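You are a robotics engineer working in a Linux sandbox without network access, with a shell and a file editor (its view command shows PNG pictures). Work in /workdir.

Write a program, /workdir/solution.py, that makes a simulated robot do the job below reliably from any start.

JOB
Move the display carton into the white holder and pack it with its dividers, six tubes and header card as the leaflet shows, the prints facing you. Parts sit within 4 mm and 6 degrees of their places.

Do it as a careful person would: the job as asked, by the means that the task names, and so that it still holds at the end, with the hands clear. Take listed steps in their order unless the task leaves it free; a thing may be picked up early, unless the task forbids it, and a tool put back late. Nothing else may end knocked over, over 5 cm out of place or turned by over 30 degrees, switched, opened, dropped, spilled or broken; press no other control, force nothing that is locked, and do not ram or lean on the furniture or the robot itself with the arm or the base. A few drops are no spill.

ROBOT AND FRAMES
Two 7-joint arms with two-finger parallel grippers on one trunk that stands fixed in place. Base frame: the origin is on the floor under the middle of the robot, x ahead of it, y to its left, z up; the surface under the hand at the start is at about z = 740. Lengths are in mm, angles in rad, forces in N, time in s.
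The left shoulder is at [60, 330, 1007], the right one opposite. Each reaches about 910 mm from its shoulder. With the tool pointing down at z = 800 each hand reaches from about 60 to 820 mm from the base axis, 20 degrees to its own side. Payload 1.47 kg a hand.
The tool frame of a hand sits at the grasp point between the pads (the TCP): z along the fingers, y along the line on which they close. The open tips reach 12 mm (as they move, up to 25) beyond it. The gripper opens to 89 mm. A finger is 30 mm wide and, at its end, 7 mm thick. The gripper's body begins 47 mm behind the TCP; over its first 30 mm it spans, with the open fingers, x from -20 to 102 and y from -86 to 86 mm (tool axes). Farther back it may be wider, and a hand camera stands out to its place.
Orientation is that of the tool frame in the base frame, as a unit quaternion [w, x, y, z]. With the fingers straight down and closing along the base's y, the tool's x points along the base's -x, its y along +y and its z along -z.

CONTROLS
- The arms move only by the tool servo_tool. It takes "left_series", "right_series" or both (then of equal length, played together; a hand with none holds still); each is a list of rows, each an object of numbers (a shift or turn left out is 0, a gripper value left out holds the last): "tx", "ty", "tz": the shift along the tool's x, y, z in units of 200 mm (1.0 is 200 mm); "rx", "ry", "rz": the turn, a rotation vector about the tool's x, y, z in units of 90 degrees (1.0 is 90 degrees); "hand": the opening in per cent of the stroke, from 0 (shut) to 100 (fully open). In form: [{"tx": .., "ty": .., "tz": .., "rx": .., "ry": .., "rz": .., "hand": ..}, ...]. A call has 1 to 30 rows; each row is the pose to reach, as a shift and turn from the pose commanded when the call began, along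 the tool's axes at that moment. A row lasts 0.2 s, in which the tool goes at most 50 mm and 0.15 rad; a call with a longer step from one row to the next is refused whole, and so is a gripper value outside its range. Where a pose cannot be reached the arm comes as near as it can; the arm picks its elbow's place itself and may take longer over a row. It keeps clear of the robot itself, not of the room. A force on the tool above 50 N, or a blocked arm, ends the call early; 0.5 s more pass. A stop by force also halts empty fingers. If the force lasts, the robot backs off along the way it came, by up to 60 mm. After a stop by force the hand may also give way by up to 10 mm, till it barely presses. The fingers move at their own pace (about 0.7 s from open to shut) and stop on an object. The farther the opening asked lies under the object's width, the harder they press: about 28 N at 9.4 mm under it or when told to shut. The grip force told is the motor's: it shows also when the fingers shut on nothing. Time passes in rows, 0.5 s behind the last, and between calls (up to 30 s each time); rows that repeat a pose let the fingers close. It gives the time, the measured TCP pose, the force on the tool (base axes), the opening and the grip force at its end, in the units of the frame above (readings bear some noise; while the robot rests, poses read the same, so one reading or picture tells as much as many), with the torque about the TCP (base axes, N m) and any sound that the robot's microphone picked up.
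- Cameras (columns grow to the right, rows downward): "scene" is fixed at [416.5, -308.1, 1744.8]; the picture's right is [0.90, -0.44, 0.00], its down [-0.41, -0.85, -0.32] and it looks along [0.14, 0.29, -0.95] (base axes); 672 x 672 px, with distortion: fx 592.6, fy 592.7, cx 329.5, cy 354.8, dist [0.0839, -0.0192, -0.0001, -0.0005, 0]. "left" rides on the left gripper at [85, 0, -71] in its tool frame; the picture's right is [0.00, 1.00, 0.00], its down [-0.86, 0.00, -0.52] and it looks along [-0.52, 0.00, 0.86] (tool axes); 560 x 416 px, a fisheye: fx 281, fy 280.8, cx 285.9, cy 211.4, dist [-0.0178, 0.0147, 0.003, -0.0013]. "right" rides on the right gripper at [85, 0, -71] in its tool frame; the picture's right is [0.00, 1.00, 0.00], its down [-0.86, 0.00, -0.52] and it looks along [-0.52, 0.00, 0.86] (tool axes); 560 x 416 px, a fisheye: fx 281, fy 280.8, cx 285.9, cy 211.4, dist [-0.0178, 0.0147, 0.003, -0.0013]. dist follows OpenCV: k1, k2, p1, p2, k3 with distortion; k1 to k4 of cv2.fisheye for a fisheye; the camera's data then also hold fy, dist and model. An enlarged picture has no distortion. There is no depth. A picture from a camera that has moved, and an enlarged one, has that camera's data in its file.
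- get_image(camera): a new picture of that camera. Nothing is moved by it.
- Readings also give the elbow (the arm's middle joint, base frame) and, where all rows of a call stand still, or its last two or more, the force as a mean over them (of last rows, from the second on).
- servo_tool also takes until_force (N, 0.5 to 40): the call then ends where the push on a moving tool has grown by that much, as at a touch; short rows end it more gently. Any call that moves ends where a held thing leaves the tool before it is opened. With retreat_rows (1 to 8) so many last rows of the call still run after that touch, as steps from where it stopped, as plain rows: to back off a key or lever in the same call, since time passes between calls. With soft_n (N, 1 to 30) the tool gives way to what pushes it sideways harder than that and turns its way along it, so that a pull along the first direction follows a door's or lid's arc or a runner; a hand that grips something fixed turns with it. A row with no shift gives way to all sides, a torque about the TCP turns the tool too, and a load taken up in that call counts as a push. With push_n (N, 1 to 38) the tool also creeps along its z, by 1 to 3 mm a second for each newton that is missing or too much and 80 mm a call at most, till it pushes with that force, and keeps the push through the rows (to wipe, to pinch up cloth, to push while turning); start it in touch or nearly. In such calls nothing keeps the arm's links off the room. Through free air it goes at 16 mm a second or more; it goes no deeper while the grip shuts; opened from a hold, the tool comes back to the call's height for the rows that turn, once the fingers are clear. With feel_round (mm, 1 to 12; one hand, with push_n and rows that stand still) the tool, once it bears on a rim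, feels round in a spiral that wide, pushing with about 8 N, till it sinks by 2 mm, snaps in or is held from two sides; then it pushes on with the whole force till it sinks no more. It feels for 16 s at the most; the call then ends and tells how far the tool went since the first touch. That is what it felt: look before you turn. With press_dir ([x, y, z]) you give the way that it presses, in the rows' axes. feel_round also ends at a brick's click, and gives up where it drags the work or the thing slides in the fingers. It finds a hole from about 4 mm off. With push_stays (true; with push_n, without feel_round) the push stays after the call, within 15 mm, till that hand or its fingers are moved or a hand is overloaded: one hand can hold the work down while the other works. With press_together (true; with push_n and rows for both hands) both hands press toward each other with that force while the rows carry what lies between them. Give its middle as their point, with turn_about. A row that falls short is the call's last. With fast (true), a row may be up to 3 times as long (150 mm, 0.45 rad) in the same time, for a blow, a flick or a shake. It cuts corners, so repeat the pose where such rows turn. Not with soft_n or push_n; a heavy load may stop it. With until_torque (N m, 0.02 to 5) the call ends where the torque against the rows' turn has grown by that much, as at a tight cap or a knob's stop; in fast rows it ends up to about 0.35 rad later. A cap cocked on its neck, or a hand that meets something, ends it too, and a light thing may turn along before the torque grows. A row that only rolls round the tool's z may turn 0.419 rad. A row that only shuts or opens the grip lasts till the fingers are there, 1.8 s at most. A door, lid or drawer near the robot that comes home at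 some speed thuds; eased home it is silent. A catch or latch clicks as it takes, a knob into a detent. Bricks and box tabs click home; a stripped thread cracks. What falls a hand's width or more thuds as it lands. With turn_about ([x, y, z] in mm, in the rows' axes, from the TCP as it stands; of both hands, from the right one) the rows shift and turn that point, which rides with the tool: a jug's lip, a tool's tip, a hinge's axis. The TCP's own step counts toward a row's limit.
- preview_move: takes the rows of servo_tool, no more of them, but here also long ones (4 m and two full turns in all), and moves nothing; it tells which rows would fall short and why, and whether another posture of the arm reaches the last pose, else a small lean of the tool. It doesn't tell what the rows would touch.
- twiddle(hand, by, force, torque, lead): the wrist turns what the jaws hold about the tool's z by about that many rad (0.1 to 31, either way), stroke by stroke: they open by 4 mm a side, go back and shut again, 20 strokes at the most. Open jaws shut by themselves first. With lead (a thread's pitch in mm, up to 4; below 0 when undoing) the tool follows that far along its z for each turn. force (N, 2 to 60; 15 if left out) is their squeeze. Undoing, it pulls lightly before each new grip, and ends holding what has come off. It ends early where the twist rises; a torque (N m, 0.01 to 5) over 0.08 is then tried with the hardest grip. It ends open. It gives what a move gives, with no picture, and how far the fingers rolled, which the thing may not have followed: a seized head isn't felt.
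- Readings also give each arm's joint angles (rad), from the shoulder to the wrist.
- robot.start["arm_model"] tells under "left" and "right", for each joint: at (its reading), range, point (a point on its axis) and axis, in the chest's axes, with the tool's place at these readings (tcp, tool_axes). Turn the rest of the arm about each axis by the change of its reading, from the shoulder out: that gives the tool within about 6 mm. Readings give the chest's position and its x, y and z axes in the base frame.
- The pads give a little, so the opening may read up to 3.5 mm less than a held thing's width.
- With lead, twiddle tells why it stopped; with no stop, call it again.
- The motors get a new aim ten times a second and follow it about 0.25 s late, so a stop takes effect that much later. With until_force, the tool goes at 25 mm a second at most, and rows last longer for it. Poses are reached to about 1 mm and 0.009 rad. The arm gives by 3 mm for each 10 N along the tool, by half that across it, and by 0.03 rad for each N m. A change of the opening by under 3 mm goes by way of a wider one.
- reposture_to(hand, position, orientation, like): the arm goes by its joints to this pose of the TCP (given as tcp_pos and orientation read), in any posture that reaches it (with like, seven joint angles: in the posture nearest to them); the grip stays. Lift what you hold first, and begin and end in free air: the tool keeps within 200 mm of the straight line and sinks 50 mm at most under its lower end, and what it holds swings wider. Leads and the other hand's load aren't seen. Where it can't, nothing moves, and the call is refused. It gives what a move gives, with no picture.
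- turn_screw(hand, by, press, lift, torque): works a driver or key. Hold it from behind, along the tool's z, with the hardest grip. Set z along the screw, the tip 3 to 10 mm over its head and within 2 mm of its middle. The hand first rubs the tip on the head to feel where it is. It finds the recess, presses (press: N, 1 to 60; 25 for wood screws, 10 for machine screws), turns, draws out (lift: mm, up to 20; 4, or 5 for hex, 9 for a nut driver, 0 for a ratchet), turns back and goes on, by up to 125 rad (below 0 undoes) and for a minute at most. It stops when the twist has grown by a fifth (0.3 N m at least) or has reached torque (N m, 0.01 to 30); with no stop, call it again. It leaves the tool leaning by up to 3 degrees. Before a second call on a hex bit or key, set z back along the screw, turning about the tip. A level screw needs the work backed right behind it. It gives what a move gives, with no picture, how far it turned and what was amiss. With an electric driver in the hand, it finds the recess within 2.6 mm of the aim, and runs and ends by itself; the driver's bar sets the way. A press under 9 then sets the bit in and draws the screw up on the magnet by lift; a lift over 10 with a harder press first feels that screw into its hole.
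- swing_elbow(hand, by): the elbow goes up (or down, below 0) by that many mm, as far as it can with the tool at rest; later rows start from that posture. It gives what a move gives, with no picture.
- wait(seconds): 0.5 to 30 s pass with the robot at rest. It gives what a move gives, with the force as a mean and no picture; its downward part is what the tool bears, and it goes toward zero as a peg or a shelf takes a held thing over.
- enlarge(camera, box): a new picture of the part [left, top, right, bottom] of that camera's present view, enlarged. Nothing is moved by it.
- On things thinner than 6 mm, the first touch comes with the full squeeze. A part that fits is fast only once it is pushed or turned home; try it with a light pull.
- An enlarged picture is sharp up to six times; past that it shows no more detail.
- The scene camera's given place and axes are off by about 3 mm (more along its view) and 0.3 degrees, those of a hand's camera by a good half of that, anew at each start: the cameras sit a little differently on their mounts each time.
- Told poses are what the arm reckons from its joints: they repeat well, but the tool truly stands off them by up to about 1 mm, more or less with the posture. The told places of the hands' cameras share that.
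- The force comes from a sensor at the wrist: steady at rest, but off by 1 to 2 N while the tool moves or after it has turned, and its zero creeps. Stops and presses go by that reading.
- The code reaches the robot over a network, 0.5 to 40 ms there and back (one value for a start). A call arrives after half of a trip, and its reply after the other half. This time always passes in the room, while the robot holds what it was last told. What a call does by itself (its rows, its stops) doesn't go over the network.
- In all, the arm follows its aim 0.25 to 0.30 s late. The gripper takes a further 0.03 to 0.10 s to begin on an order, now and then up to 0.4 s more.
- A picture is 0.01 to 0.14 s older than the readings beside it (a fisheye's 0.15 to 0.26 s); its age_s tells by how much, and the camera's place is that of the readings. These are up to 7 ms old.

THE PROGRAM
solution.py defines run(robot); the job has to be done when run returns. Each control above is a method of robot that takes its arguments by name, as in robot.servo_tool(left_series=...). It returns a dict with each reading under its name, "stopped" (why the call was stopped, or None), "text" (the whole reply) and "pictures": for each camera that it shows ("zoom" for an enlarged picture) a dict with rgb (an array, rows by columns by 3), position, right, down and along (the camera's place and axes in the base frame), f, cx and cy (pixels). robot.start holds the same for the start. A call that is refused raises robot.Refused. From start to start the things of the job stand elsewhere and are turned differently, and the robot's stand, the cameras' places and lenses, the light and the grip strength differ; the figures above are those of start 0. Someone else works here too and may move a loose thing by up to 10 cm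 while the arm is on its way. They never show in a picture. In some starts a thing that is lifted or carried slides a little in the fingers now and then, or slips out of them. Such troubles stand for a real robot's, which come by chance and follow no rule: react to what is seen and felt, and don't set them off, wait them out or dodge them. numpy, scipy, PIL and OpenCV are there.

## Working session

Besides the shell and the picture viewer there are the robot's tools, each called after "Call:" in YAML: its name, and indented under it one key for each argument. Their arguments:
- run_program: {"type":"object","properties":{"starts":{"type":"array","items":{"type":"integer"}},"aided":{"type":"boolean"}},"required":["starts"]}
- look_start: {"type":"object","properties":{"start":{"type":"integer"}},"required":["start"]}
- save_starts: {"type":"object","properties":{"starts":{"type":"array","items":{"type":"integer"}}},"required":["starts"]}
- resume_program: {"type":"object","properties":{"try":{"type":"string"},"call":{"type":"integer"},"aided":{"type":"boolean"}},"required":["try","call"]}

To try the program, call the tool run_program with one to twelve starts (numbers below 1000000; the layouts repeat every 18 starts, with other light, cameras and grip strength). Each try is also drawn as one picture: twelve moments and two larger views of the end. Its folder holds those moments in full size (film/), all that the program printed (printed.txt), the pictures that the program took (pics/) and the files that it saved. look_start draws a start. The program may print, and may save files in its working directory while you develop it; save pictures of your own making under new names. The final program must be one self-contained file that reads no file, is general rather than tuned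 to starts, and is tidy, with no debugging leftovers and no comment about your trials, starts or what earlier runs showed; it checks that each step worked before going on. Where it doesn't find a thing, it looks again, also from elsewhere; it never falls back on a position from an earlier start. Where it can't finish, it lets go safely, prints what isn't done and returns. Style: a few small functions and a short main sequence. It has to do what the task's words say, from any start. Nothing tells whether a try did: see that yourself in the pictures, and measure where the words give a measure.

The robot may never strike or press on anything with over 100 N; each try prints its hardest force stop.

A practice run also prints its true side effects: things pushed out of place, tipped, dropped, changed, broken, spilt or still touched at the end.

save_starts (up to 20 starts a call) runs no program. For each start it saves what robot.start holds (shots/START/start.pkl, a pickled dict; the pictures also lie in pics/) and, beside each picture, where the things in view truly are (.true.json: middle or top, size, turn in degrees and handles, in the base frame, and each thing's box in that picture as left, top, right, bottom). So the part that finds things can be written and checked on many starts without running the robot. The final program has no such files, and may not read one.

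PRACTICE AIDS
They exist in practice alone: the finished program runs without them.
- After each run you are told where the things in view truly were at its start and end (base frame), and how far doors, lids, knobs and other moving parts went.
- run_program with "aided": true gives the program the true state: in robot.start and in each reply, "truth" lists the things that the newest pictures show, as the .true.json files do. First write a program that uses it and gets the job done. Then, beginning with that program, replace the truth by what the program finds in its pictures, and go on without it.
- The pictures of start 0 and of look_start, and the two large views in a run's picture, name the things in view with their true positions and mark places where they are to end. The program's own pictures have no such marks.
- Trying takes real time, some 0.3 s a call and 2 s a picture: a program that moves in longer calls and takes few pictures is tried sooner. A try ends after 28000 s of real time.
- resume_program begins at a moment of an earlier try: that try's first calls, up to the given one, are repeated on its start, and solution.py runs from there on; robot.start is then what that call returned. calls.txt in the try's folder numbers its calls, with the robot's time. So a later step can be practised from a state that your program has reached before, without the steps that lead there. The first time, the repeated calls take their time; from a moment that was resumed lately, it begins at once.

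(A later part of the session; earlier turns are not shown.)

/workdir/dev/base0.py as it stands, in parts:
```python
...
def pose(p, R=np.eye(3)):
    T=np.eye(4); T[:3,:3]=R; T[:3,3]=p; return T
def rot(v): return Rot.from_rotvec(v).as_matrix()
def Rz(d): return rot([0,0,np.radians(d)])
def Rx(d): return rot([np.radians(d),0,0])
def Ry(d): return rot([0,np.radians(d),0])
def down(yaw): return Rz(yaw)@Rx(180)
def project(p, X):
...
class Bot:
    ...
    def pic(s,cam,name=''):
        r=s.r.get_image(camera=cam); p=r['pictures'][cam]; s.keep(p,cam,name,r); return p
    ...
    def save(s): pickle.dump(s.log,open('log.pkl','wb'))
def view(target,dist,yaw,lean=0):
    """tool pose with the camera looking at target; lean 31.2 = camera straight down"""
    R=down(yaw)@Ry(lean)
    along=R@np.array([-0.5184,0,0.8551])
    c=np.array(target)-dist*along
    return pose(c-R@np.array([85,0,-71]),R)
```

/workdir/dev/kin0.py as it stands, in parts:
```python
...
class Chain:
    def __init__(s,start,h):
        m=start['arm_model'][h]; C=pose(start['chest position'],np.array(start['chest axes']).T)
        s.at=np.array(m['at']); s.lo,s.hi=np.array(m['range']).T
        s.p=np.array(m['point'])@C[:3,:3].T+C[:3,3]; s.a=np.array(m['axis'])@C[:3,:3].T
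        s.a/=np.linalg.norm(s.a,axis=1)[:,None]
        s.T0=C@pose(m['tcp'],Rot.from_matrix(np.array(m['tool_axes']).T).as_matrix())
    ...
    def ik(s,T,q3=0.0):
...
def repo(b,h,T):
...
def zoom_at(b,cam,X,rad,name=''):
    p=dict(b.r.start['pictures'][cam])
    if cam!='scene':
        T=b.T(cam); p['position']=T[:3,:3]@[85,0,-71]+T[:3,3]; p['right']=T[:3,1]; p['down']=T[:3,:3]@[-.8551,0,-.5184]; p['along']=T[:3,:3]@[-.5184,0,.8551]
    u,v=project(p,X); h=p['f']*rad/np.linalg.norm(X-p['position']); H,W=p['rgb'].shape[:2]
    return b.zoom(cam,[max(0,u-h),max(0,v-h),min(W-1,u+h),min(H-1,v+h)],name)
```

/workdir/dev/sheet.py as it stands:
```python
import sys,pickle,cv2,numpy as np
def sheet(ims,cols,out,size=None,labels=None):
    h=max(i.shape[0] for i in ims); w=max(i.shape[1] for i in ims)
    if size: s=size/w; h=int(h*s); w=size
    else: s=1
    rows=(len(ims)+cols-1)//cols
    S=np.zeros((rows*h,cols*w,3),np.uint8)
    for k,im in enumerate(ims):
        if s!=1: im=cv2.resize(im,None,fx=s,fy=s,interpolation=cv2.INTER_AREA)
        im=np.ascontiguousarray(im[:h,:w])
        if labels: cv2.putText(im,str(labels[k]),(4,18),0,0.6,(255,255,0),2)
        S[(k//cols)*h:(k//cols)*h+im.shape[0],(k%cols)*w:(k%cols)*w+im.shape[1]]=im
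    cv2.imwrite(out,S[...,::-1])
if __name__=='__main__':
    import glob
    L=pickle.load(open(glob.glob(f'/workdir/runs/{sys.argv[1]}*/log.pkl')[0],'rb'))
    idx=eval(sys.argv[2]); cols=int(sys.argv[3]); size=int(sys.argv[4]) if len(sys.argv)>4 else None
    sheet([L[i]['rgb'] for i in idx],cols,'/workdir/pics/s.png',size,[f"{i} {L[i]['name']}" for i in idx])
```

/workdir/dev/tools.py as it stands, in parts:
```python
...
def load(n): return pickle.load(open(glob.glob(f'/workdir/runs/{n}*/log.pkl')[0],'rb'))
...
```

View /workdir/pics/s.png

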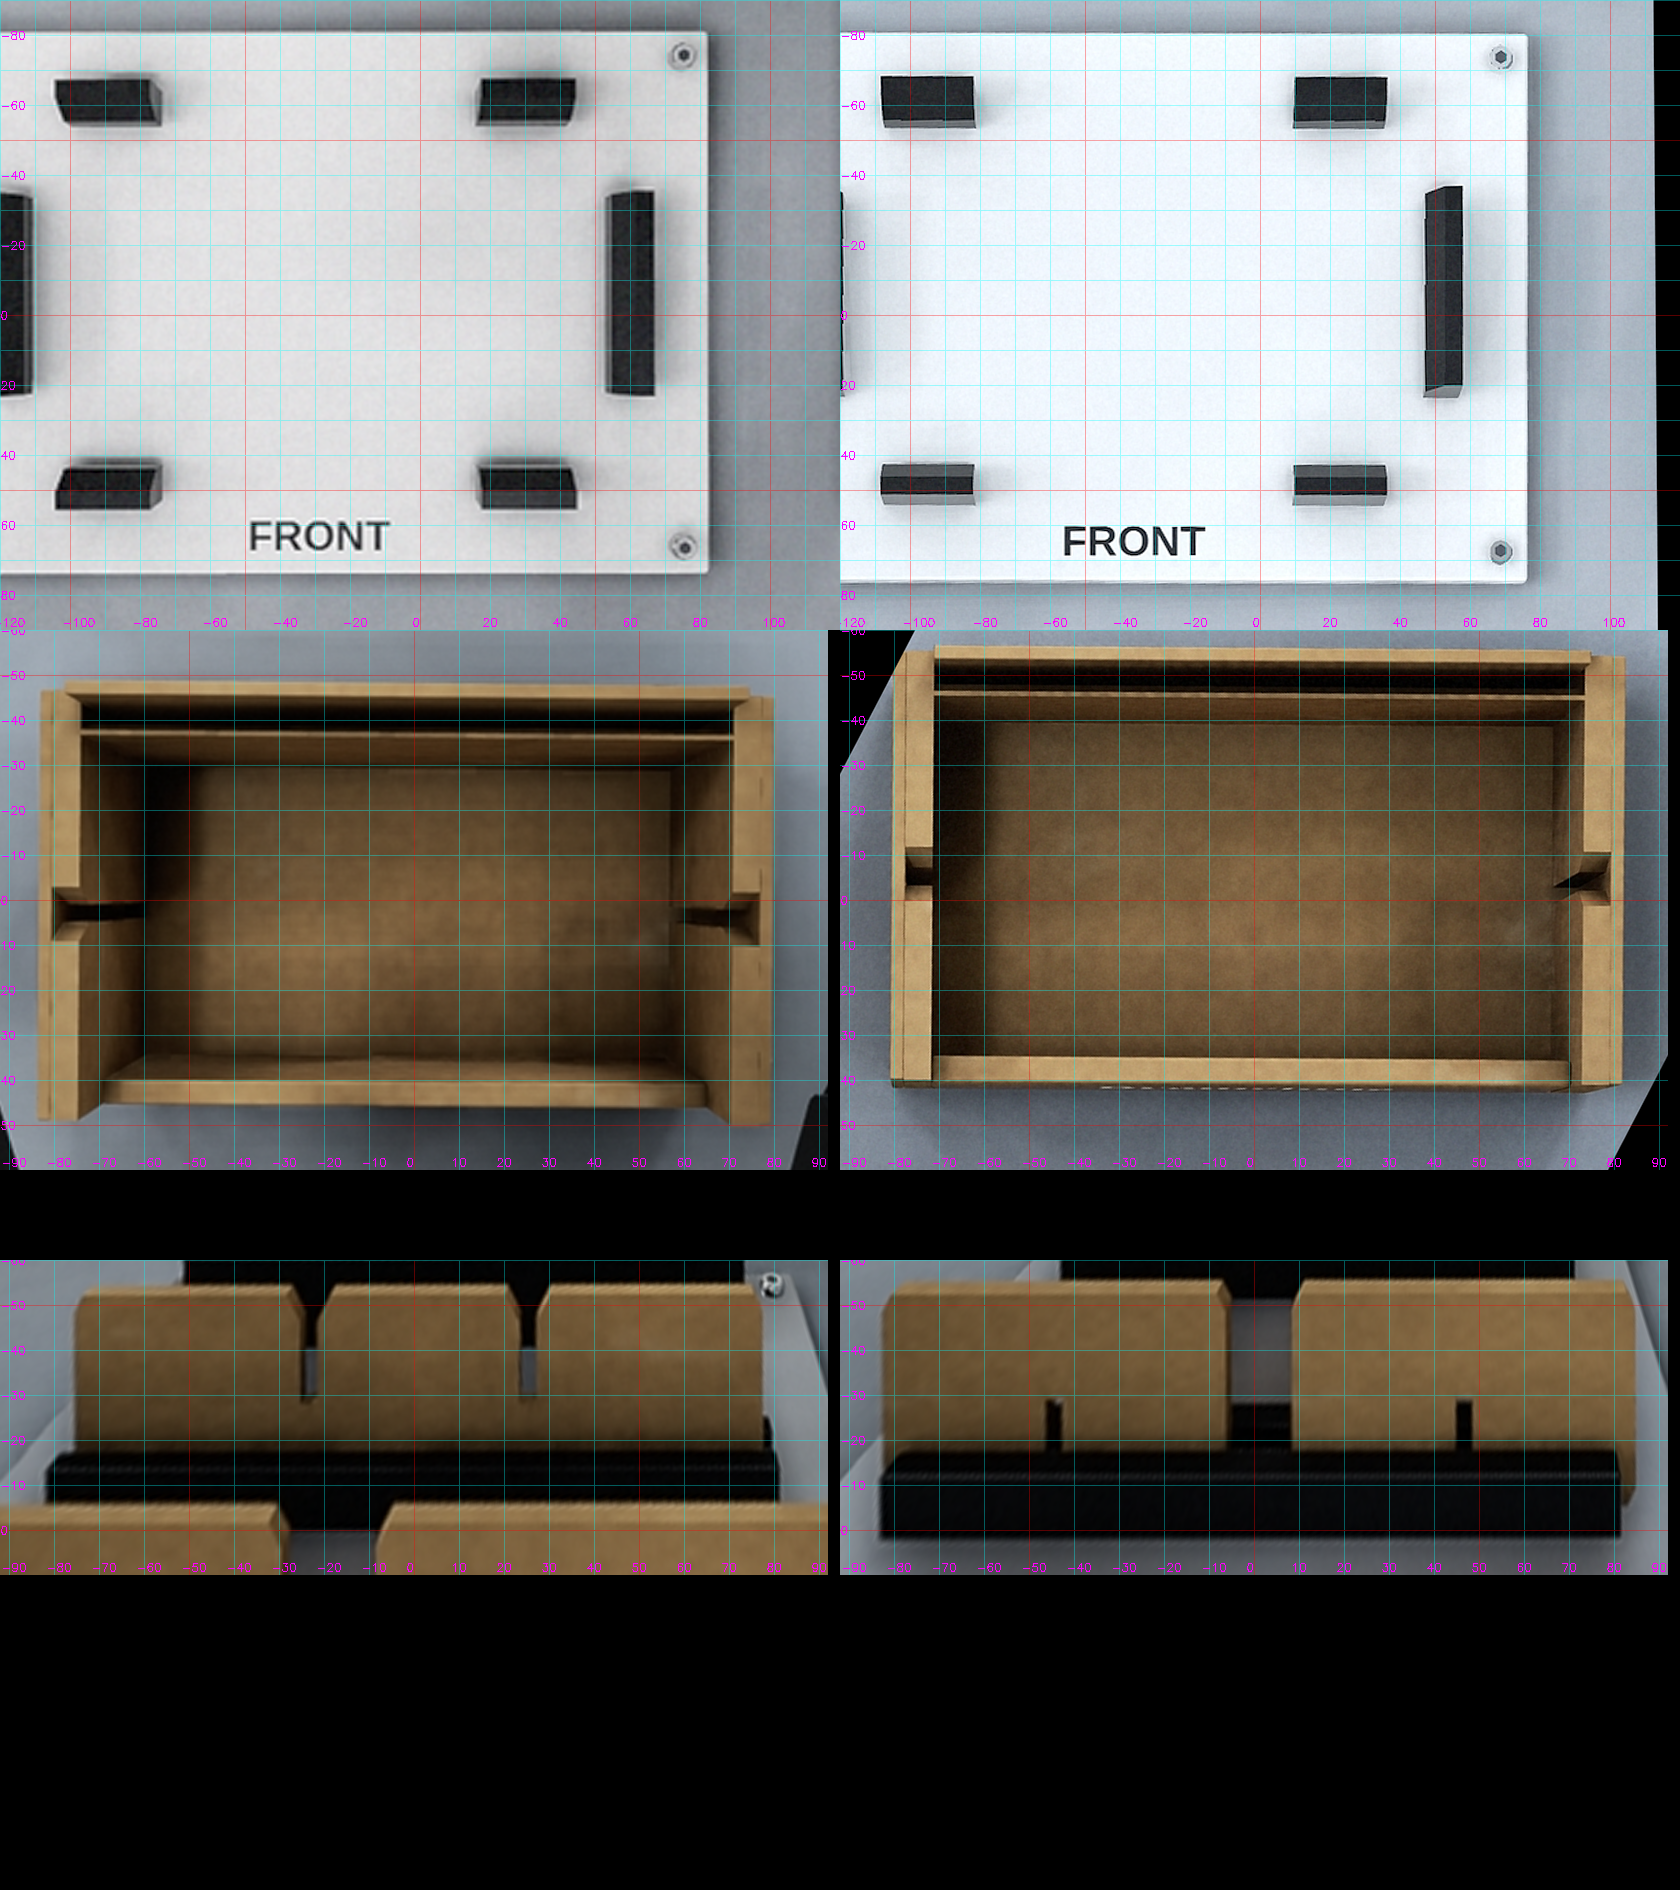

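```bash
cd /workdir/dev; cat > fit0.py <<'EOF'
from scipy.spatial import ConvexHull
from scipy.optimize import least_squares
def apply(T,X): return X@T[:3,:3].T+T[:3,3]
def unit(v): return v/(np.linalg.norm(v,axis=-1,keepdims=True)+1e-12)
def prism(outline,axis,lo,hi):
    o=np.array(outline,float)
    return np.stack([np.insert(o,axis,lo,1),np.insert(o,axis,hi,1)])
def box(x0,x1,y0,y1,z0,z1): return prism([(x0,y0),(x1,y0),(x1,y1),(x0,y1)],2,z0,z1)
class Shape:
    def __init__(s,solids,counts=None,step=3):
        planes=[];E=[]
        for v in solids:
            e=np.unique(ConvexHull(v.reshape(-1,3)).equations.round(6),axis=0)
            planes.append(np.vstack([e,np.tile([0,0,0,-1.],(10-len(e),1))]))
            E+=[*zip(v[0],v[1]),*zip(v[0],np.roll(v[0],1,0)),*zip(v[1],np.roll(v[1],1,0))]
        s.planes=np.array(planes)
        s.counts=counts or [max(1,int(np.linalg.norm(b-a)/step)) for a,b in E]
        s.pts=np.vstack([a+np.outer((np.arange(n)+.5)/n,b-a) for (a,b),n in zip(E,s.counts)])
        s.tan=np.vstack([np.tile(unit(b-a),(n,1)) for (a,b),n in zip(E,s.counts)])
    def cast(s,o,d):
        n=s.planes[...,:3]; den=np.einsum('mkc,nc->nmk',n,d); num=-(n@o+s.planes[...,3])
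        t=num/np.where(np.abs(den)<1e-9,1e-9,den)
        tin=np.where(den<=-1e-9,t,-np.inf); near=tin.max(2); far=np.where(den>-1e-9,t,np.inf).min(2)
        near=np.where((near<far)&(near>0),near,np.inf); m=near.argmin(1); i=np.arange(len(d))
        return near[i,m],n[m,tin[i,m].argmax(1)]
    def visible(s,o):
        d=s.pts-o; r=np.linalg.norm(d,axis=1); side=unit(np.cross(d,s.tan))*0.1
        (ta,na),(tb,nb)=s.cast(o,unit(d+side)),s.cast(o,unit(d-side))
        ta,tb=np.minimum(ta,1e5),np.minimum(tb,1e5)
        return (np.abs(np.minimum(ta,tb)-r)<0.8)&((np.abs(ta-tb)>2)|((na*nb).sum(1)<0.7))
def camT(p): return pose(p['position'],np.stack([p['right'],p['down'],p['along']],1))
def small(v): return pose(v[:3],rot(np.radians(v[3:6])))
def biased(p,b):
    C=camT(p)@small(b); return dict(p,position=C[:3,3],right=C[:3,0],down=C[:3,1],along=C[:3,2])
def match(p,X,tan,reach):
    uv=project(p,X); t=unit(project(p,X+0.5*tan)-uv); n=np.stack([-t[:,1],t[:,0]],1)
    if 'sm' not in p: p['sm']=cv2.GaussianBlur(p['rgb'].astype(np.float32),(0,0),0.8)
    k=np.arange(-reach-1,reach+1.01,.5)
    prof=0
    for j in (-1.5,0,1.5):
        m=(uv[:,None]+k[None,:,None]*n[:,None]+j*t[:,None]).astype(np.float32)
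        prof=prof+cv2.remap(p['sm'],m[...,0],m[...,1],cv2.INTER_LINEAR,borderMode=cv2.BORDER_REPLICATE)/3
    g=np.linalg.norm(prof[:,2:]-prof[:,:-2],axis=2); k=k[1:-1]
    peak=(g[:,1:-1]>=g[:,:-2])&(g[:,1:-1]>g[:,2:])
    sc=peak*np.sqrt(g[:,1:-1])*np.exp(-(k[1:-1]/reach)**2)
    j=sc.argmax(1)+1; i=np.arange(len(j)); a,b,c=g[i,j-1],g[i,j],g[i,j+1]
    off=k[j]+0.25*(a-c)/(a-2*b+c-1e-9)
    H,W=p['rgb'].shape[:2]
    ok=(sc.max(1)>0)&(b>4)&(uv>3).all(1)&(uv<[W-4,H-4]).all(1)
    return uv+off[:,None]*n,n,np.where(ok,np.minimum(b/20,1),0)
def bundle(models,obs,par,free,prior,reaches=(6,4,3,2,2)):
    """models: name->fn(par)->solids; obs: (pic,model name,fn(par)->T)"""
    keys=list(free); sizes=[np.size(par[k]) for k in keys]
    def unpack(x):
        q=dict(par); i=0
        for k,n in zip(keys,sizes): q[k]=x[i:i+n] if np.ndim(par[k]) else x[i]; i+=n
        return q
    x=np.hstack([par[k] for k in keys]).astype(float); x0=x.copy()
    sig=np.hstack([np.broadcast_to(prior.get(k,5.),(n,)) for k,n in zip(keys,sizes)])
    def points(m,q,counts):
        E=[]
        for v in models[m](q): E+=[*zip(v[0],v[1]),*zip(v[0],np.roll(v[0],1,0)),*zip(v[1],np.roll(v[1],1,0))]
        E=np.array(E); c=np.array(counts); f=np.hstack([(np.arange(n)+.5)/n for n in counts]); E=np.repeat(E,c,0)
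        return E[:,0]+f[:,None]*(E[:,1]-E[:,0])
    for reach in reaches:
        q=unpack(x); S={m:Shape(f(q)) for m,f in models.items()}; M=[]
        for p,m,Tf in obs:
            T=Tf(q); pb=biased(p,q[p.get('bias',p['cam'])]); vis=S[m].visible(apply(np.linalg.inv(T),pb['position']))
            uv,n,w=match(pb,apply(T,S[m].pts[vis]),S[m].tan[vis]@T[:3,:3].T,reach); p['sm']=pb['sm']
            M.append((vis,uv,n,w))
        def res(x,split=False):
            q=unpack(x); P={m:points(m,q,S[m].counts) for m in models}; r=[]
            for (p,m,Tf),(vis,uv,n,w) in zip(obs,M):
                r.append(w*((project(biased(p,q[p.get('bias',p['cam'])]),apply(Tf(q),P[m][vis]))-uv)*n).sum(1))
            return r if split else np.hstack(r+[0.3*(x-x0)/sig])
        x=least_squares(res,x,loss='cauchy',f_scale=reach/6,max_nfev=8).x
    print('median px',np.array([np.median(np.abs(r[m[3]>.5])) for r,m in zip(res(x,True),M)]))
    return unpack(x)
def draw(p,shape,T,scale=1):
    vis=shape.visible(apply(np.linalg.inv(T),p['position'])); im=cv2.resize(p['rgb'],None,fx=scale,fy=scale,interpolation=cv2.INTER_CUBIC)
    for u in project(p,apply(T,shape.pts[vis])): cv2.circle(im,tuple(np.round(((u+.5)*scale-.5)*4).astype(int)),4,(0,255,0),-1,cv2.LINE_AA,2)
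    return im
def flat(v): return pose(v[:3],Rz(v[3]))
EOF
cat > g1.py <<'EOF'
exec(open('tools.py').read()); exec(open('fit0.py').read())
M=load('003'); L=load('004')
def holder(q):
    S=[box(-q['hx'],q['hx'],-q['hy'],q['hy'],0,6)]
    for sx,h in ((1,q['hb']),(-1,q['hf'])):
        a,b=q['ix'],q['ix']+q['t']
        o=[(sx*a,6),(sx*b,6),(sx*b,h),(sx*(a+q['c']),h),(sx*a,h-q['cz'])]
        for sy in (1,-1): S.append(prism(o,1,sy*q['y0'],sy*q['y1']))
    for sy in (1,-1):
        a,b=q['iy'],q['iy']+q['t']; h=q['hs']
        S.append(prism([(sy*a,6),(sy*b,6),(sy*b,h),(sy*(a+q['c']),h),(sy*a,h-q['cz'])],0,-q['x0'],q['x0']))
    return S
par=dict(hx=77.5,hy=111,ix=48,iy=81.5,t=10,c=5,cz=7,hb=22,hf=18,hs=22,y0=45.5,y1=71.5,x0=28,H=np.array([602,0,740,0.]),right=np.zeros(6),scene=np.zeros(6))
obs=[(M[i],'h',lambda q:flat(q['H'])) for i in range(1,16,2)]
pr=dict(right=[2,2,2,.2,.2,.2],H=[10,10,.01,2])
q=bundle({'h':holder},obs,par,['H','right'],pr,(12,8,6))
q=bundle({'h':holder},obs,q,[k for k in par if k!='scene'],pr)
print({k:np.round(v,2).tolist() for k,v in q.items()})
sheet([draw(biased(M[i],q['right']),Shape(holder(q)),flat(q['H']),2)[130:850,170:1000] for i in (1,3,7,11)],2,'../pics/s.png')
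EOF
time python3 g1.py
```

```text
median px [0.45 0.58 1.64 0.67 0.78 0.46 1.03 0.94]
median px [0.26 0.46 0.5  0.14 0.25 0.21 0.2  0.59]
{'hx': 112.24, 'hy': 161.58, 'ix': 73.39, 'iy': 118.94, 't': 14.45, 'c': 7.18, 'cz': 11.24, 'hb': 28.42, 'hf': 21.64, 'hs': 29.06, 'y0': 65.13, 'y1': 102.79, 'x0': 43.67, 'H': [606.17, 7.8, 742.12, -0.57], 'right': [0.9, -1.72, -138.59, -0.22, -0.04, 0.63], 'scene': [0.0, 0.0, 0.0, 0.0, 0.0, 0.0]}
real	0m3.298s
user	0m5.148s
sys	0m0.243s
```

View /workdir/pics/s.png

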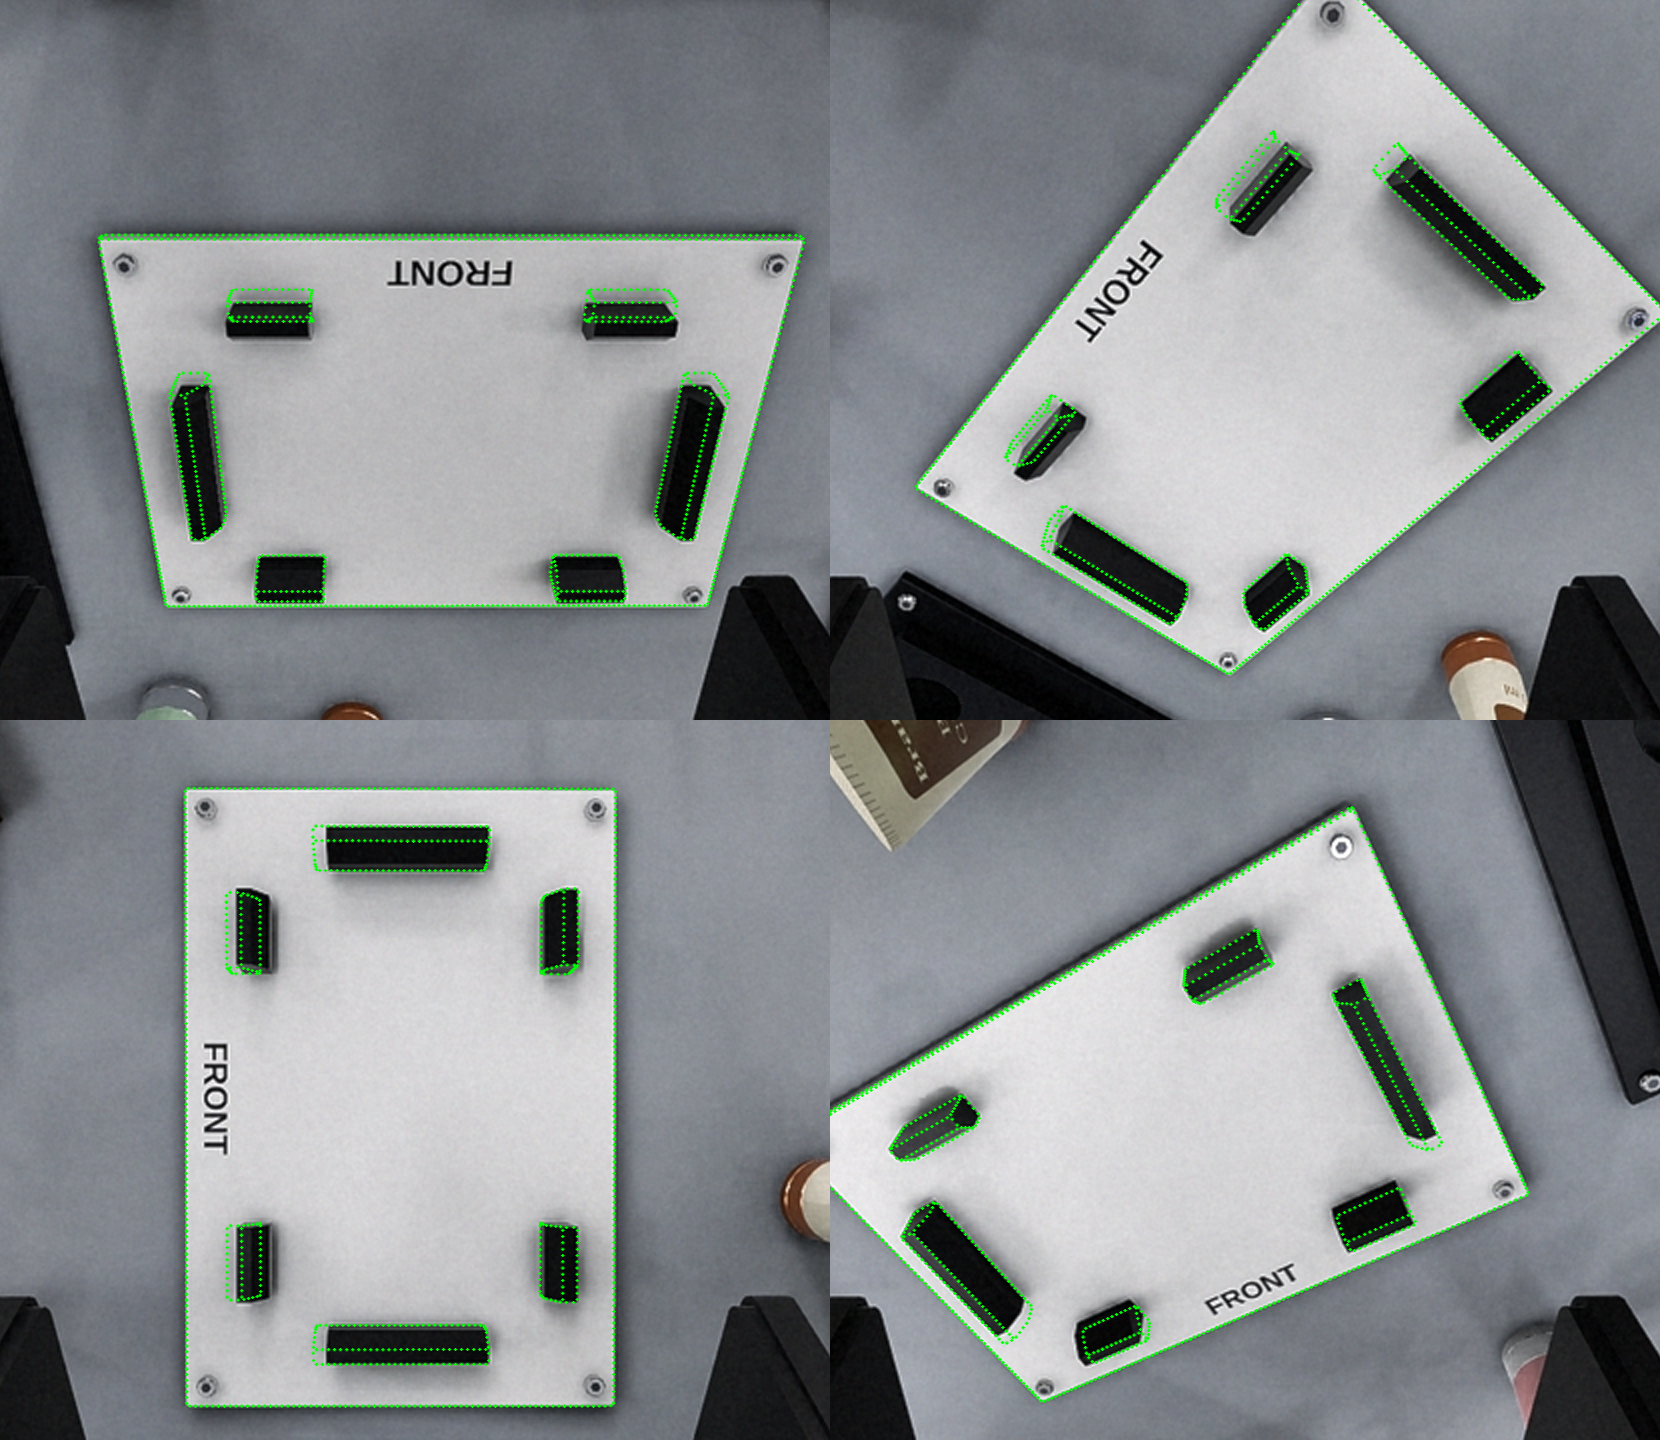

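Call:
save_starts:
  starts: [18,19,20,21,22,23,24,25,26,27,28,29,30,31,32,33,34,35]

```text
shots/18: start.pkl, pics/000_scene.true.json, pics/000_right.true.json, pics/000_left.true.json
shots/19: start.pkl, pics/000_scene.true.json, pics/000_right.true.json, pics/000_left.true.json
shots/20: start.pkl, pics/000_scene.true.json, pics/000_right.true.json, pics/000_left.true.json
shots/21: start.pkl, pics/000_scene.true.json, pics/000_right.true.json, pics/000_left.true.json
shots/22: start.pkl, pics/000_scene.true.json, pics/000_right.true.json, pics/000_left.true.json
shots/23: start.pkl, pics/000_scene.true.json, pics/000_right.true.json, pics/000_left.true.json
shots/24: start.pkl, pics/000_scene.true.json, pics/000_right.true.json, pics/000_left.true.json
shots/25: start.pkl, pics/000_scene.true.json, pics/000_right.true.json, pics/000_left.true.json
shots/26: start.pkl, pics/000_scene.true.json, pics/000_right.true.json, pics/000_left.true.json
shots/27: start.pkl, pics/000_scene.true.json, pics/000_right.true.json, pics/000_left.true.json
shots/28: start.pkl, pics/000_scene.true.json, pics/000_right.true.json, pics/000_left.true.json
shots/29: start.pkl, pics/000_scene.true.json, pics/000_right.true.json, pics/000_left.true.json
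shots/30: start.pkl, pics/000_scene.true.json, pics/000_right.true.json, pics/000_left.true.json
shots/31: start.pkl, pics/000_scene.true.json, pics/000_right.true.json, pics/000_left.true.json
shots/32: start.pkl, pics/000_scene.true.json, pics/000_right.true.json, pics/000_left.true.json
shots/33: start.pkl, pics/000_scene.true.json, pics/000_right.true.json, pics/000_left.true.json
shots/34: start.pkl, pics/000_scene.true.json, pics/000_right.true.json, pics/000_left.true.json
shots/35: start.pkl, pics/000_scene.true.json, pics/000_right.true.json, pics/000_left.true.json
```

```bash
cd /workdir; python3 -c "
import json,pickle,numpy as np
for i in (0,18,1,19,2,20,14,32,15,33):
    seen={}
    for c in ['scene','left','right']:
        for t in json.load(open(f'shots/{i}/pics/000_{c}.true.json'))['things']:
            seen[(t['name'],tuple(t['centre']))]=t
    d=pickle.load(open(f'shots/{i}/start.pkl','rb'))
    print(i,'cam',d['pictures']['scene']['position'],d['pictures']['scene']['f'],d['pictures']['left']['f'],'L',d['left_tcp_pos'],'R',d['right_tcp_pos'])
    s=''
    for (n,c),t in sorted(seen.items()):
        s+=f\"{n.split()[0][:1]+n.split()[1][:1]}({c[0]:.0f},{c[1]:.0f},{c[2]:.0f};{t['yaw']:.0f}\"+(f\",T{t['tilt']}\" if t['tilt']>2 else '')+') '
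    print('   ',s)
for i in range(36):
    d=pickle.load(open(f'shots/{i}/start.pkl','rb')); P=d['pictures']
    print(i,P['scene']['position'].round(),P['scene']['f'],P['scene']['rgb'].shape[:2],P['scene']['model'],P['left']['f'],P['left']['cx'],P['left']['cy'],P['left']['model'],P['left']['rgb'].shape[:2],P['right']['f'],d['left_orientation'],d['right_orientation'])
" | cut -c1-330
```

```text
0 cam [ 416.5 -308.1 1744.8] 592.6 281.0 L [362.2, 148.3, 1100.3] R [367.0, -135.7, 1085.8]
    dc(458,72,773;-53) dt(444,-76,799;179) dt(472,-298,799;12) dt(544,-122,805;43) dt(561,-318,767;1,T78) dt(704,-107,799;40) dt(741,-241,799;-49) hc(753,120,831;-90) ld(700,120,770;-90) sd(648,74,770;-90) sd(648,166,770;-90) 
18 cam [ 290.4 -110.  1750.2] 711.1 281.0 L [438.5, 147.3, 1026.1] R [563.6, -311.7, 993.1]Traceback (most recent call last):
  File "<string>", line 12, in <module>
    s+=f"{n.split()[0][:1]+n.split()[1][:1]}({c[0]:.0f},{c[1]:.0f},{c[2]:.0f};{t['yaw']:.0f}"+(f",T{t['tilt']}" if t['tilt']>2 else '')+') '
                           ~~~~~~~~~^^^
IndexError: list index out of range
```

```bash
cd /workdir; cat > dev/lst.py <<'EOF'
import json,pickle,numpy as np,sys
for i in eval(sys.argv[1]):
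    seen={}
    for c in ['scene','left','right']:
        for t in json.load(open(f'/workdir/shots/{i}/pics/000_{c}.true.json'))['things']:
            seen[(t['name'],tuple(t['centre']))]=t
    d=pickle.load(open(f'/workdir/shots/{i}/start.pkl','rb')); P=d['pictures']
    print(i,'cam',P['scene']['position'].round(),P['scene']['f'],P['left']['f'],P['left']['cx'],'L',np.round(d['left_tcp_pos']),'R',np.round(d['right_tcp_pos']),np.round(d['left_orientation'],2),np.round(d['right_orientation'],2))
    s=''
    for (n,c),t in sorted(seen.items()):
        nm=''.join(w[0] for w in n.split()) if n.split()[-1] in('carton','tube','card','divider') else n
        s+=f"{nm}({c[0]:.0f},{c[1]:.0f},{c[2]:.0f};{t['yaw']:.0f}"+(f",T{t['tilt']}" if t['tilt']>2 else '')+') '
    print('   ',s)
EOF
python3 dev/lst.py "range(18,36)"; python3 -c "
import cv2,numpy as np
ims=[cv2.resize(cv2.imread(f'shots/{i}/pics/000_scene.png'),(330,330),interpolation=cv2.INTER_AREA) for i in range(18,36)]
cv2.imwrite('pics/s.png',np.vstack([np.hstack(ims[k:k+6]) for k in (0,6,12)]))"
```

```text
18 cam [ 290. -110. 1750.] 711.1 281.0 285.9 L [ 438.  147. 1026.] R [ 564. -312.  993.] [0. 0. 1. 0.] [0. 0. 1. 0.]
    dc(458,72,773;-53) dt(444,-76,799;179) dt(472,-298,799;12) dt(544,-122,805;43) dt(561,-318,767;1,T78) dt(704,-107,799;40) dt(741,-241,799;-49) hc(753,120,831;-90) leaflet(918,-173,873;-93) ld(700,120,770;-90) sd(648,74,770;-90) sd(648,166,770;-90) 
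19 cam [ 335.  284. 1903.] 735.9 281.0 285.9 L [ 458.  658. 1027.] R [ 430. -172. 1010.] [0. 0. 1. 0.] [0. 0. 1. 0.]
    dc(467,220,773;148) dt(397,-98,799;12) dt(412,-379,799;35) dt(530,-376,799;-143) dt(641,-92,805;85) dt(708,-165,750;4,T96) dt(774,-281,799;82) hc(753,170,831;-90) ld(700,170,770;-90) sd(648,124,770;-90) sd(648,216,770;-90) 
20 cam [ 406. -388. 1749.] 613.6 281.0 285.9 L [ 448.  116. 1022.] R [ 425. -185. 1055.] [0. 0. 1. 0.] [0. 0. 1. 0.]
    dc(455,196,773;-163) dt(477,-238,799;-146) dt(480,-121,799;68) dt(529,-450,799;-151) dt(580,-259,805;3) dt(730,-233,799;-161) dt(740,-86,799;49) hc(753,120,831;-90) ld(700,120,770;-90) sd(648,74,770;-90) sd(648,166,770;-90) 
21 cam [ 243.  320. 1853.] 693.0 281.0 285.9 L [ 386.  561. 1070.] R [ 423. -289. 1005.] [-0.  0.  1.  0.] [0. 0. 1. 0.]
    dc(456,107,773;53) dt(339,-211,799;-67) dt(452,-181,799;93) dt(482,-335,799;-26) dt(505,-429,799;22) dt(515,-269,799;164) dt(728,-181,799;148) hc(753,170,831;-90) ld(700,170,770;-90) sd(648,124,770;-90) sd(648,216,770;-90) 
22 cam [ 258. -333. 2132.] 770.1 281.0 285.9 L [ 420.  194. 1045.] R [ 521. -310. 1020.] [-0. -0.  1.  0.] [0. 0. 1. 0.]
    dc(479,197,773;91) dt(473,-394,799;-132) dt(477,-135,799;153) dt(615,-211,764;41,T81) dt(734,-466,799;158) dt(762,-393,799;100) dt(790,-216,799;26) hc(753,220,831;-90) ld(700,220,770;-90) sd(648,174,770;-90) sd(648,266,770;-90) 
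23 cam [ 302.  203. 1814.] 538.8 281.0 285.9 L [ 442.  311. 1054.] R [ 461.  -37. 1021.] [-0. -0.  1.  0.] [0. 0. 1. 0.]
    dc(355,184,773;65) dt(454,-36,799;-23) dt(470,-145,799;34) dt(470,46,799;-60) dt(668,-333,805;25) dt(674,76,805;95) dt(726,-54,799;180) hc(753,320,831;-90) ld(700,320,770;-90) sd(648,274,770;-90) sd(648,366,770;-90) 
24 cam [ 156.  -33. 2096.] 925.1 281.0 285.9 L [ 402.  229. 1032.] R [453. -94. 992.] [ 0. -0.  1.  0.] [ 0. -0.  1.  0.]
    dc(444,308,773;152) dt(443,9,799;-140) dt(459,-71,799;59) dt(485,-293,799;-111) dt(539,33,805;-178) dt(744,-63,749;-94,T98) dt(755,-246,799;-126) hc(753,270,831;-90) ld(700,270,770;-90) sd(648,224,770;-90) sd(648,316,770;-90) 
25 cam [ 184.  271. 1884.] 818.8 281.0 285.9 L [ 348.  608. 1031.] R [ 442. -140. 1064.] [0. 0. 1. 0.] [ 0. -0.  1.  0.]
    dc(486,142,773;153) dt(467,-382,799;-30) dt(485,-326,749;77,T98) dt(486,-91,799;-3) dt(571,-84,805;-4) dt(767,-364,749;91,T98) dt(774,-109,749;-87,T98) hc(753,220,831;-90) ld(700,220,770;-90) sd(648,174,770;-90) sd(648,266,770;-90) 
26 cam [ 216.  -62. 1765.] 589.7 281.0 285.9 L [ 422.  190. 1049.] R [ 567. -274.  992.] [0. 0. 1. 0.] [0. 0. 1. 0.]
    dc(463,79,773;52) dt(404,-158,799;-173) dt(528,-410,799;127) dt(588,-83,805;118) dt(608,-216,805;-148) dt(641,-583,799;-179) dt(733,-190,799;122) hc(753,120,831;-90) leaflet(915,-155,873;-85) ld(700,120,770;-90) sd(648,74,770;-90) sd(648,166,770;-90) 
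27 cam [ 306.  -91. 1844.] 486.0 281.0 285.9 L [ 415.  205. 1079.] R [ 431. -169. 1036.] [ 0. -0.  1.  0.] [ 0. -0.  1.  0.]
    dc(365,105,773;29) dt(424,-175,799;19) dt(443,-88,799;70) dt(475,-334,799;77) dt(724,-381,799;32) dt(745,-116,799;167) dt(760,-37,799;178) hc(753,270,831;-90) ld(700,270,770;-90) sd(648,224,770;-90) sd(648,316,770;-90) 
28 cam [ 315.  393. 1900.] 821.3 281.0 285.9 L [ 334.  622. 1009.] R [ 377. -103. 1092.] [0. 0. 1. 0.] [ 0. -0.  1. -0.]
    dc(425,144,773;-146) dt(438,-51,799;-145) dt(562,-144,805;-71) dt(595,-42,805;36) dt(652,-487,799;-54) dt(774,-123,749;-8,T98) dt(776,-362,799;32) hc(753,220,831;-90) ld(700,220,770;-90) sd(648,174,770;-90) sd(648,266,770;-90) 
29 cam [  27. -270. 2105.] 777.2 281.0 285.9 L [ 359.  156. 1086.] R [ 421. -193. 1051.] [0. 0. 1. 0.] [0. 0. 1. 0.]
    dc(483,214,773;-6) dt(437,-199,799;87) dt(460,-21,799;10) dt(465,-413,749;94,T98) dt(513,-274,799;-6) dt(708,-522,799;95) dt(756,-208,799;22) hc(753,170,831;-90) ld(700,170,770;-90) sd(648,124,770;-90) sd(648,216,770;-90) 
30 cam [ 358. -370. 1758.] 578.0 281.0 285.9 L [ 444.  132. 1030.] R [ 403. -228. 1101.] [0. 0. 1. 0.] [0. 0. 1. 0.]
    dc(444,168,773;-148) dt(472,-326,799;-117) dt(489,-447,799;-20) dt(590,-112,805;141) dt(600,-217,805;-47) dt(655,-141,805;4) dt(746,-378,799;-97) hc(753,120,831;-90) ld(700,120,770;-90) sd(648,74,770;-90) sd(648,166,770;-90) 
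31 cam [ 319.  105. 1961.] 688.0 281.0 285.9 L [ 394.  550. 1084.] R [ 391. -307. 1101.] [-0.  0.  1.  0.] [0. 0. 1. 0.]
    dc(459,73,773;-12) dt(489,-392,799;-11) dt(613,-112,805;-34) dt(656,-584,799;97) dt(677,-250,805;-155) dt(736,-159,799;13) dt(785,-425,799;10) hc(753,120,831;-90) ld(700,120,770;-90) sd(648,74,770;-90) sd(648,166,770;-90) 
32 cam [ 322.    7. 1818.] 627.6 281.0 285.9 L [ 415.  285. 1052.] R [ 446. -124. 1048.] [0. 0. 1. 0.] [0. 0. 1. 0.]
    dc(503,342,773;66) dt(501,-15,799;59) dt(634,-200,805;-124) dt(672,-169,767;-163,T78) dt(730,-105,805;-8) dt(776,-377,799;-5) dt(818,3,799;-51) hc(803,270,831;-90) ld(750,270,770;-90) sd(698,224,770;-90) sd(698,316,770;-90) 
33 cam [ 388.  199. 1868.] 654.1 281.0 285.9 L [ 394.  242. 1098.] R [ 384.  -76. 1063.] [0. 0. 1. 0.] [0. 0. 1. 0.]
    dc(534,381,773;-147) dt(500,-293,799;-73) dt(545,-89,799;32) dt(599,194,749;-172,T98) dt(657,-101,768;-151,T77) dt(662,-470,749;4,T98) dt(780,-11,799;12) hc(803,270,831;-90) ld(750,270,770;-90) sd(698,224,770;-90) sd(698,316,770;-90) 
34 cam [ 271.  167. 2007.] 652.4 281.0 285.9 L [468. 647. 994.] R [ 405. -223. 1097.] [ 0. -0.  1.  0.] [ 0. -0.  1.  0.]
    dc(470,255,773;-85) dt(381,-422,799;-64) dt(426,-153,799;-62) dt(475,-383,799;165) dt(658,-130,805;120) dt(739,-219,799;38) dt(748,-330,799;-174) hc(753,170,831;-90) ld(700,170,770;-90) sd(648,124,770;-90) sd(648,216,770;-90) 
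35 cam [ 154.  -55. 1726.] 633.5 281.0 285.9 L [555. 226. 994.] R [ 423. -252. 1100.] [ 0. -0.  1.  0.] [-0.  0.  1.  0.]
    dc(464,119,773;-92) dt(415,-349,799;177) dt(530,-439,799;-35) dt(601,-54,805;57) dt(662,-200,805;43) dt(761,-149,799;-91) dt(784,-228,799;-138) hc(753,170,831;-90) ld(700,170,770;-90) sd(648,124,770;-90) sd(648,216,770;-90) taped parcel(925,330,775;-92) 
```

View /workdir/pics/s.png

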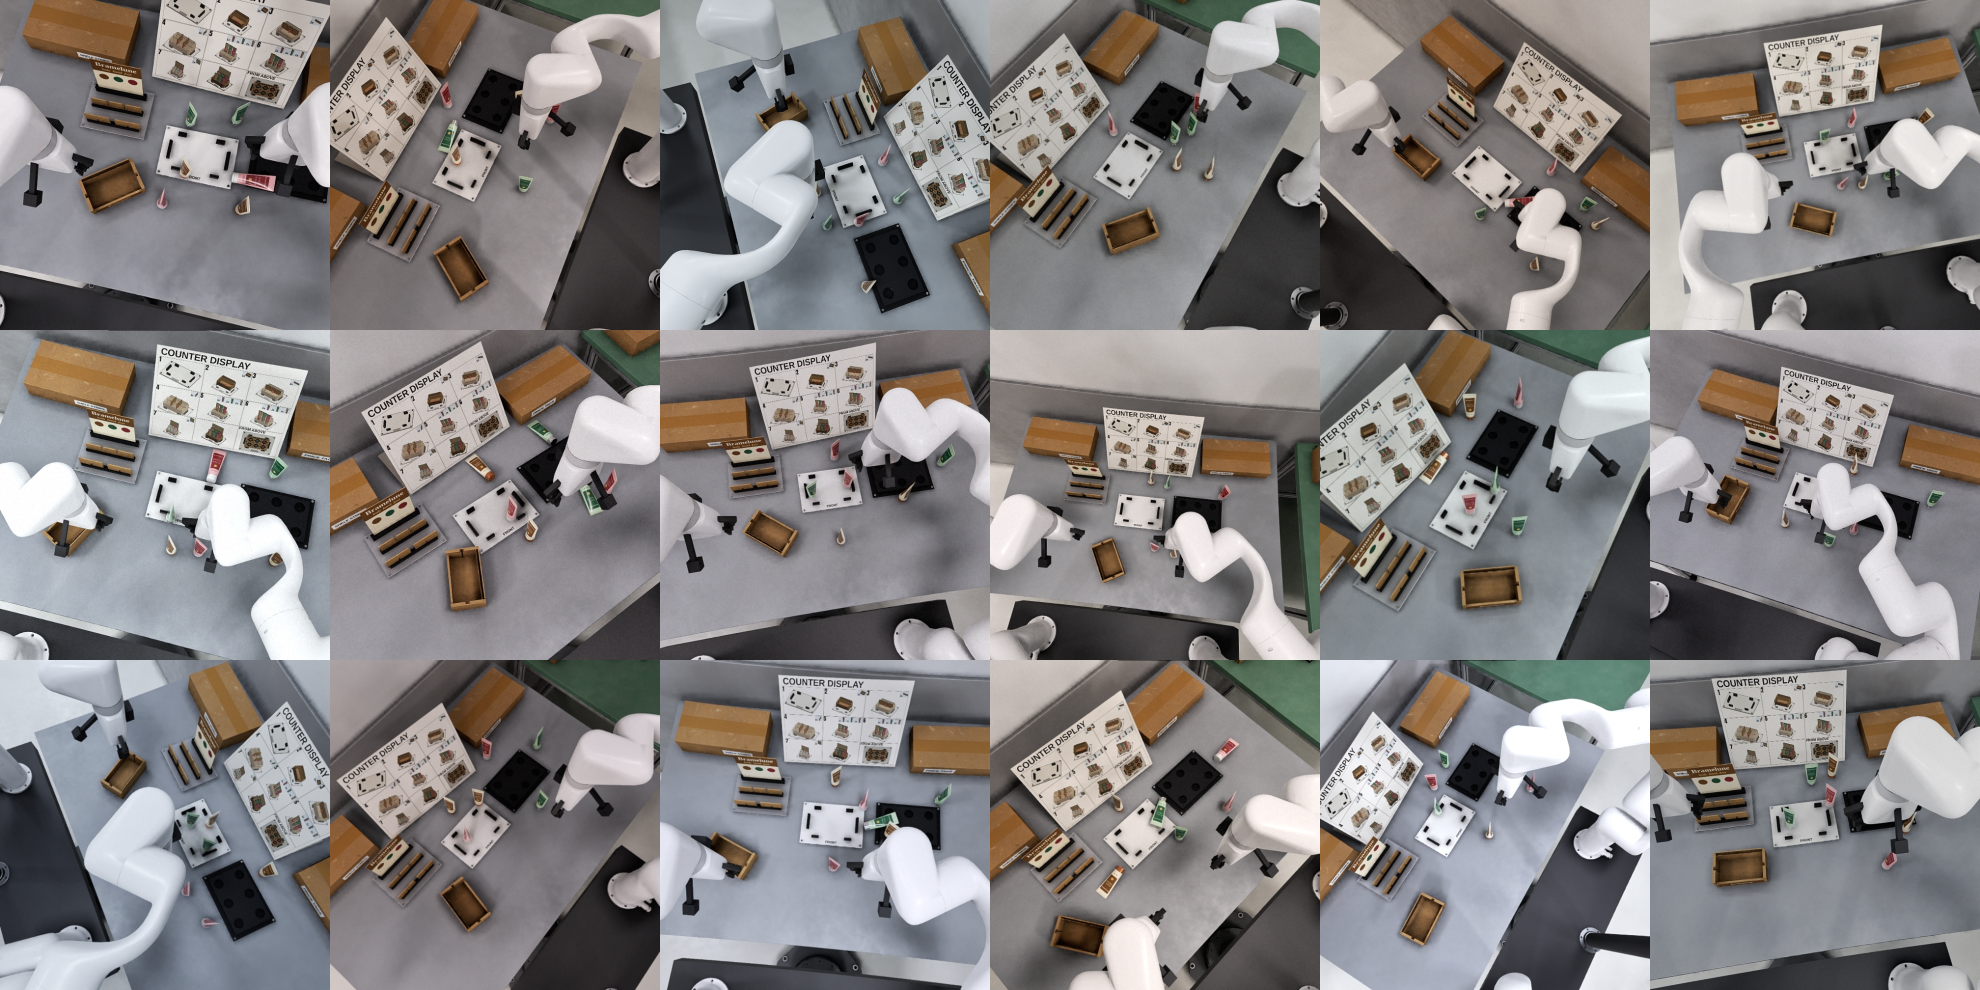

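```bash
cd /workdir/dev; cat > ex3.py <<'EOF'
def run(robot):
    b=Bot(robot)
    def shots(h,X,rad,name,views):
        X=np.array(X,float)
        for d,yaw,lean,off in views:
            T=view(X+[*off,0],d,yaw,lean)
            if Chain(robot.start,h).ik(T) is None: print('skip',name,d,yaw,lean); continue
            if repo(b,h,T): zoom_at(b,h,X,rad,name)
    try:
        repo(b,'left',pose([350,450,1050],down(-120)))
        shots('right',(602,0,746),135,'holder',[(300,170,0,(0,0)),(480,170,10,(0,0)),(330,120,10,(-60,0)),(300,90,0,(0,-70)),(300,90,31,(0,60)),(450,90,0,(0,0)),(320,30,0,(-40,0)),(300,-60,0,(0,0)),(420,-90,0,(-50,0))])
        shots('right',(602,-262,750),135,'tray',[(300,-90,0,(0,0)),(300,0,0,(0,0)),(300,90,0,(0,0)),(300,160,0,(0,0))])
        repo(b,'right',pose([350,-450,1050],down(120)))
        shots('left',(602,0,746),135,'holder',[(300,190,0,(0,0)),(480,190,10,(0,0)),(330,240,10,(-60,0)),(300,270,0,(0,70)),(300,270,31,(0,-60)),(320,-30,0,(-40,0)),(300,60,0,(0,0))])
        shots('left',(365,105,780),95,'carton',[(240,80,0,(0,0)),(230,29,0,(0,0)),(330,-16,15,(30,0)),(230,-61,0,(0,0)),(230,-61,-20,(0,0)),(230,-61,25,(0,0)),(230,-106,-10,(0,30)),(230,-151,0,(0,0)),(400,-190,0,(0,0))])
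        shots('left',(700,270,780),125,'rack',[(300,-170,0,(0,0)),(300,-130,0,(0,0)),(300,-90,0,(0,0)),(400,-90,0,(-50,0)),(300,90,0,(0,0)),(300,140,0,(0,0))])
        repo(b,'left',pose([350,450,1050],down(-120)))
        for X,r,n in [((690,270,790),150,'rack'),((365,105,773),105,'carton'),((602,0,746),135,'holder'),((602,-262,746),135,'tray')]:
            zoom_at(b,'scene',np.array(X,float),r,n)
        b.pic('scene','all')
        R=Rz(-90)@Rx(180)@Ry(-45)
        repo(b,'right',pose([720,-430,1020],R)); b.pic('right','leaflet')
    finally:
        b.save()
EOF
cat base0.py kin0.py ex3.py > ../solution.py
```

```text
(no output)
```

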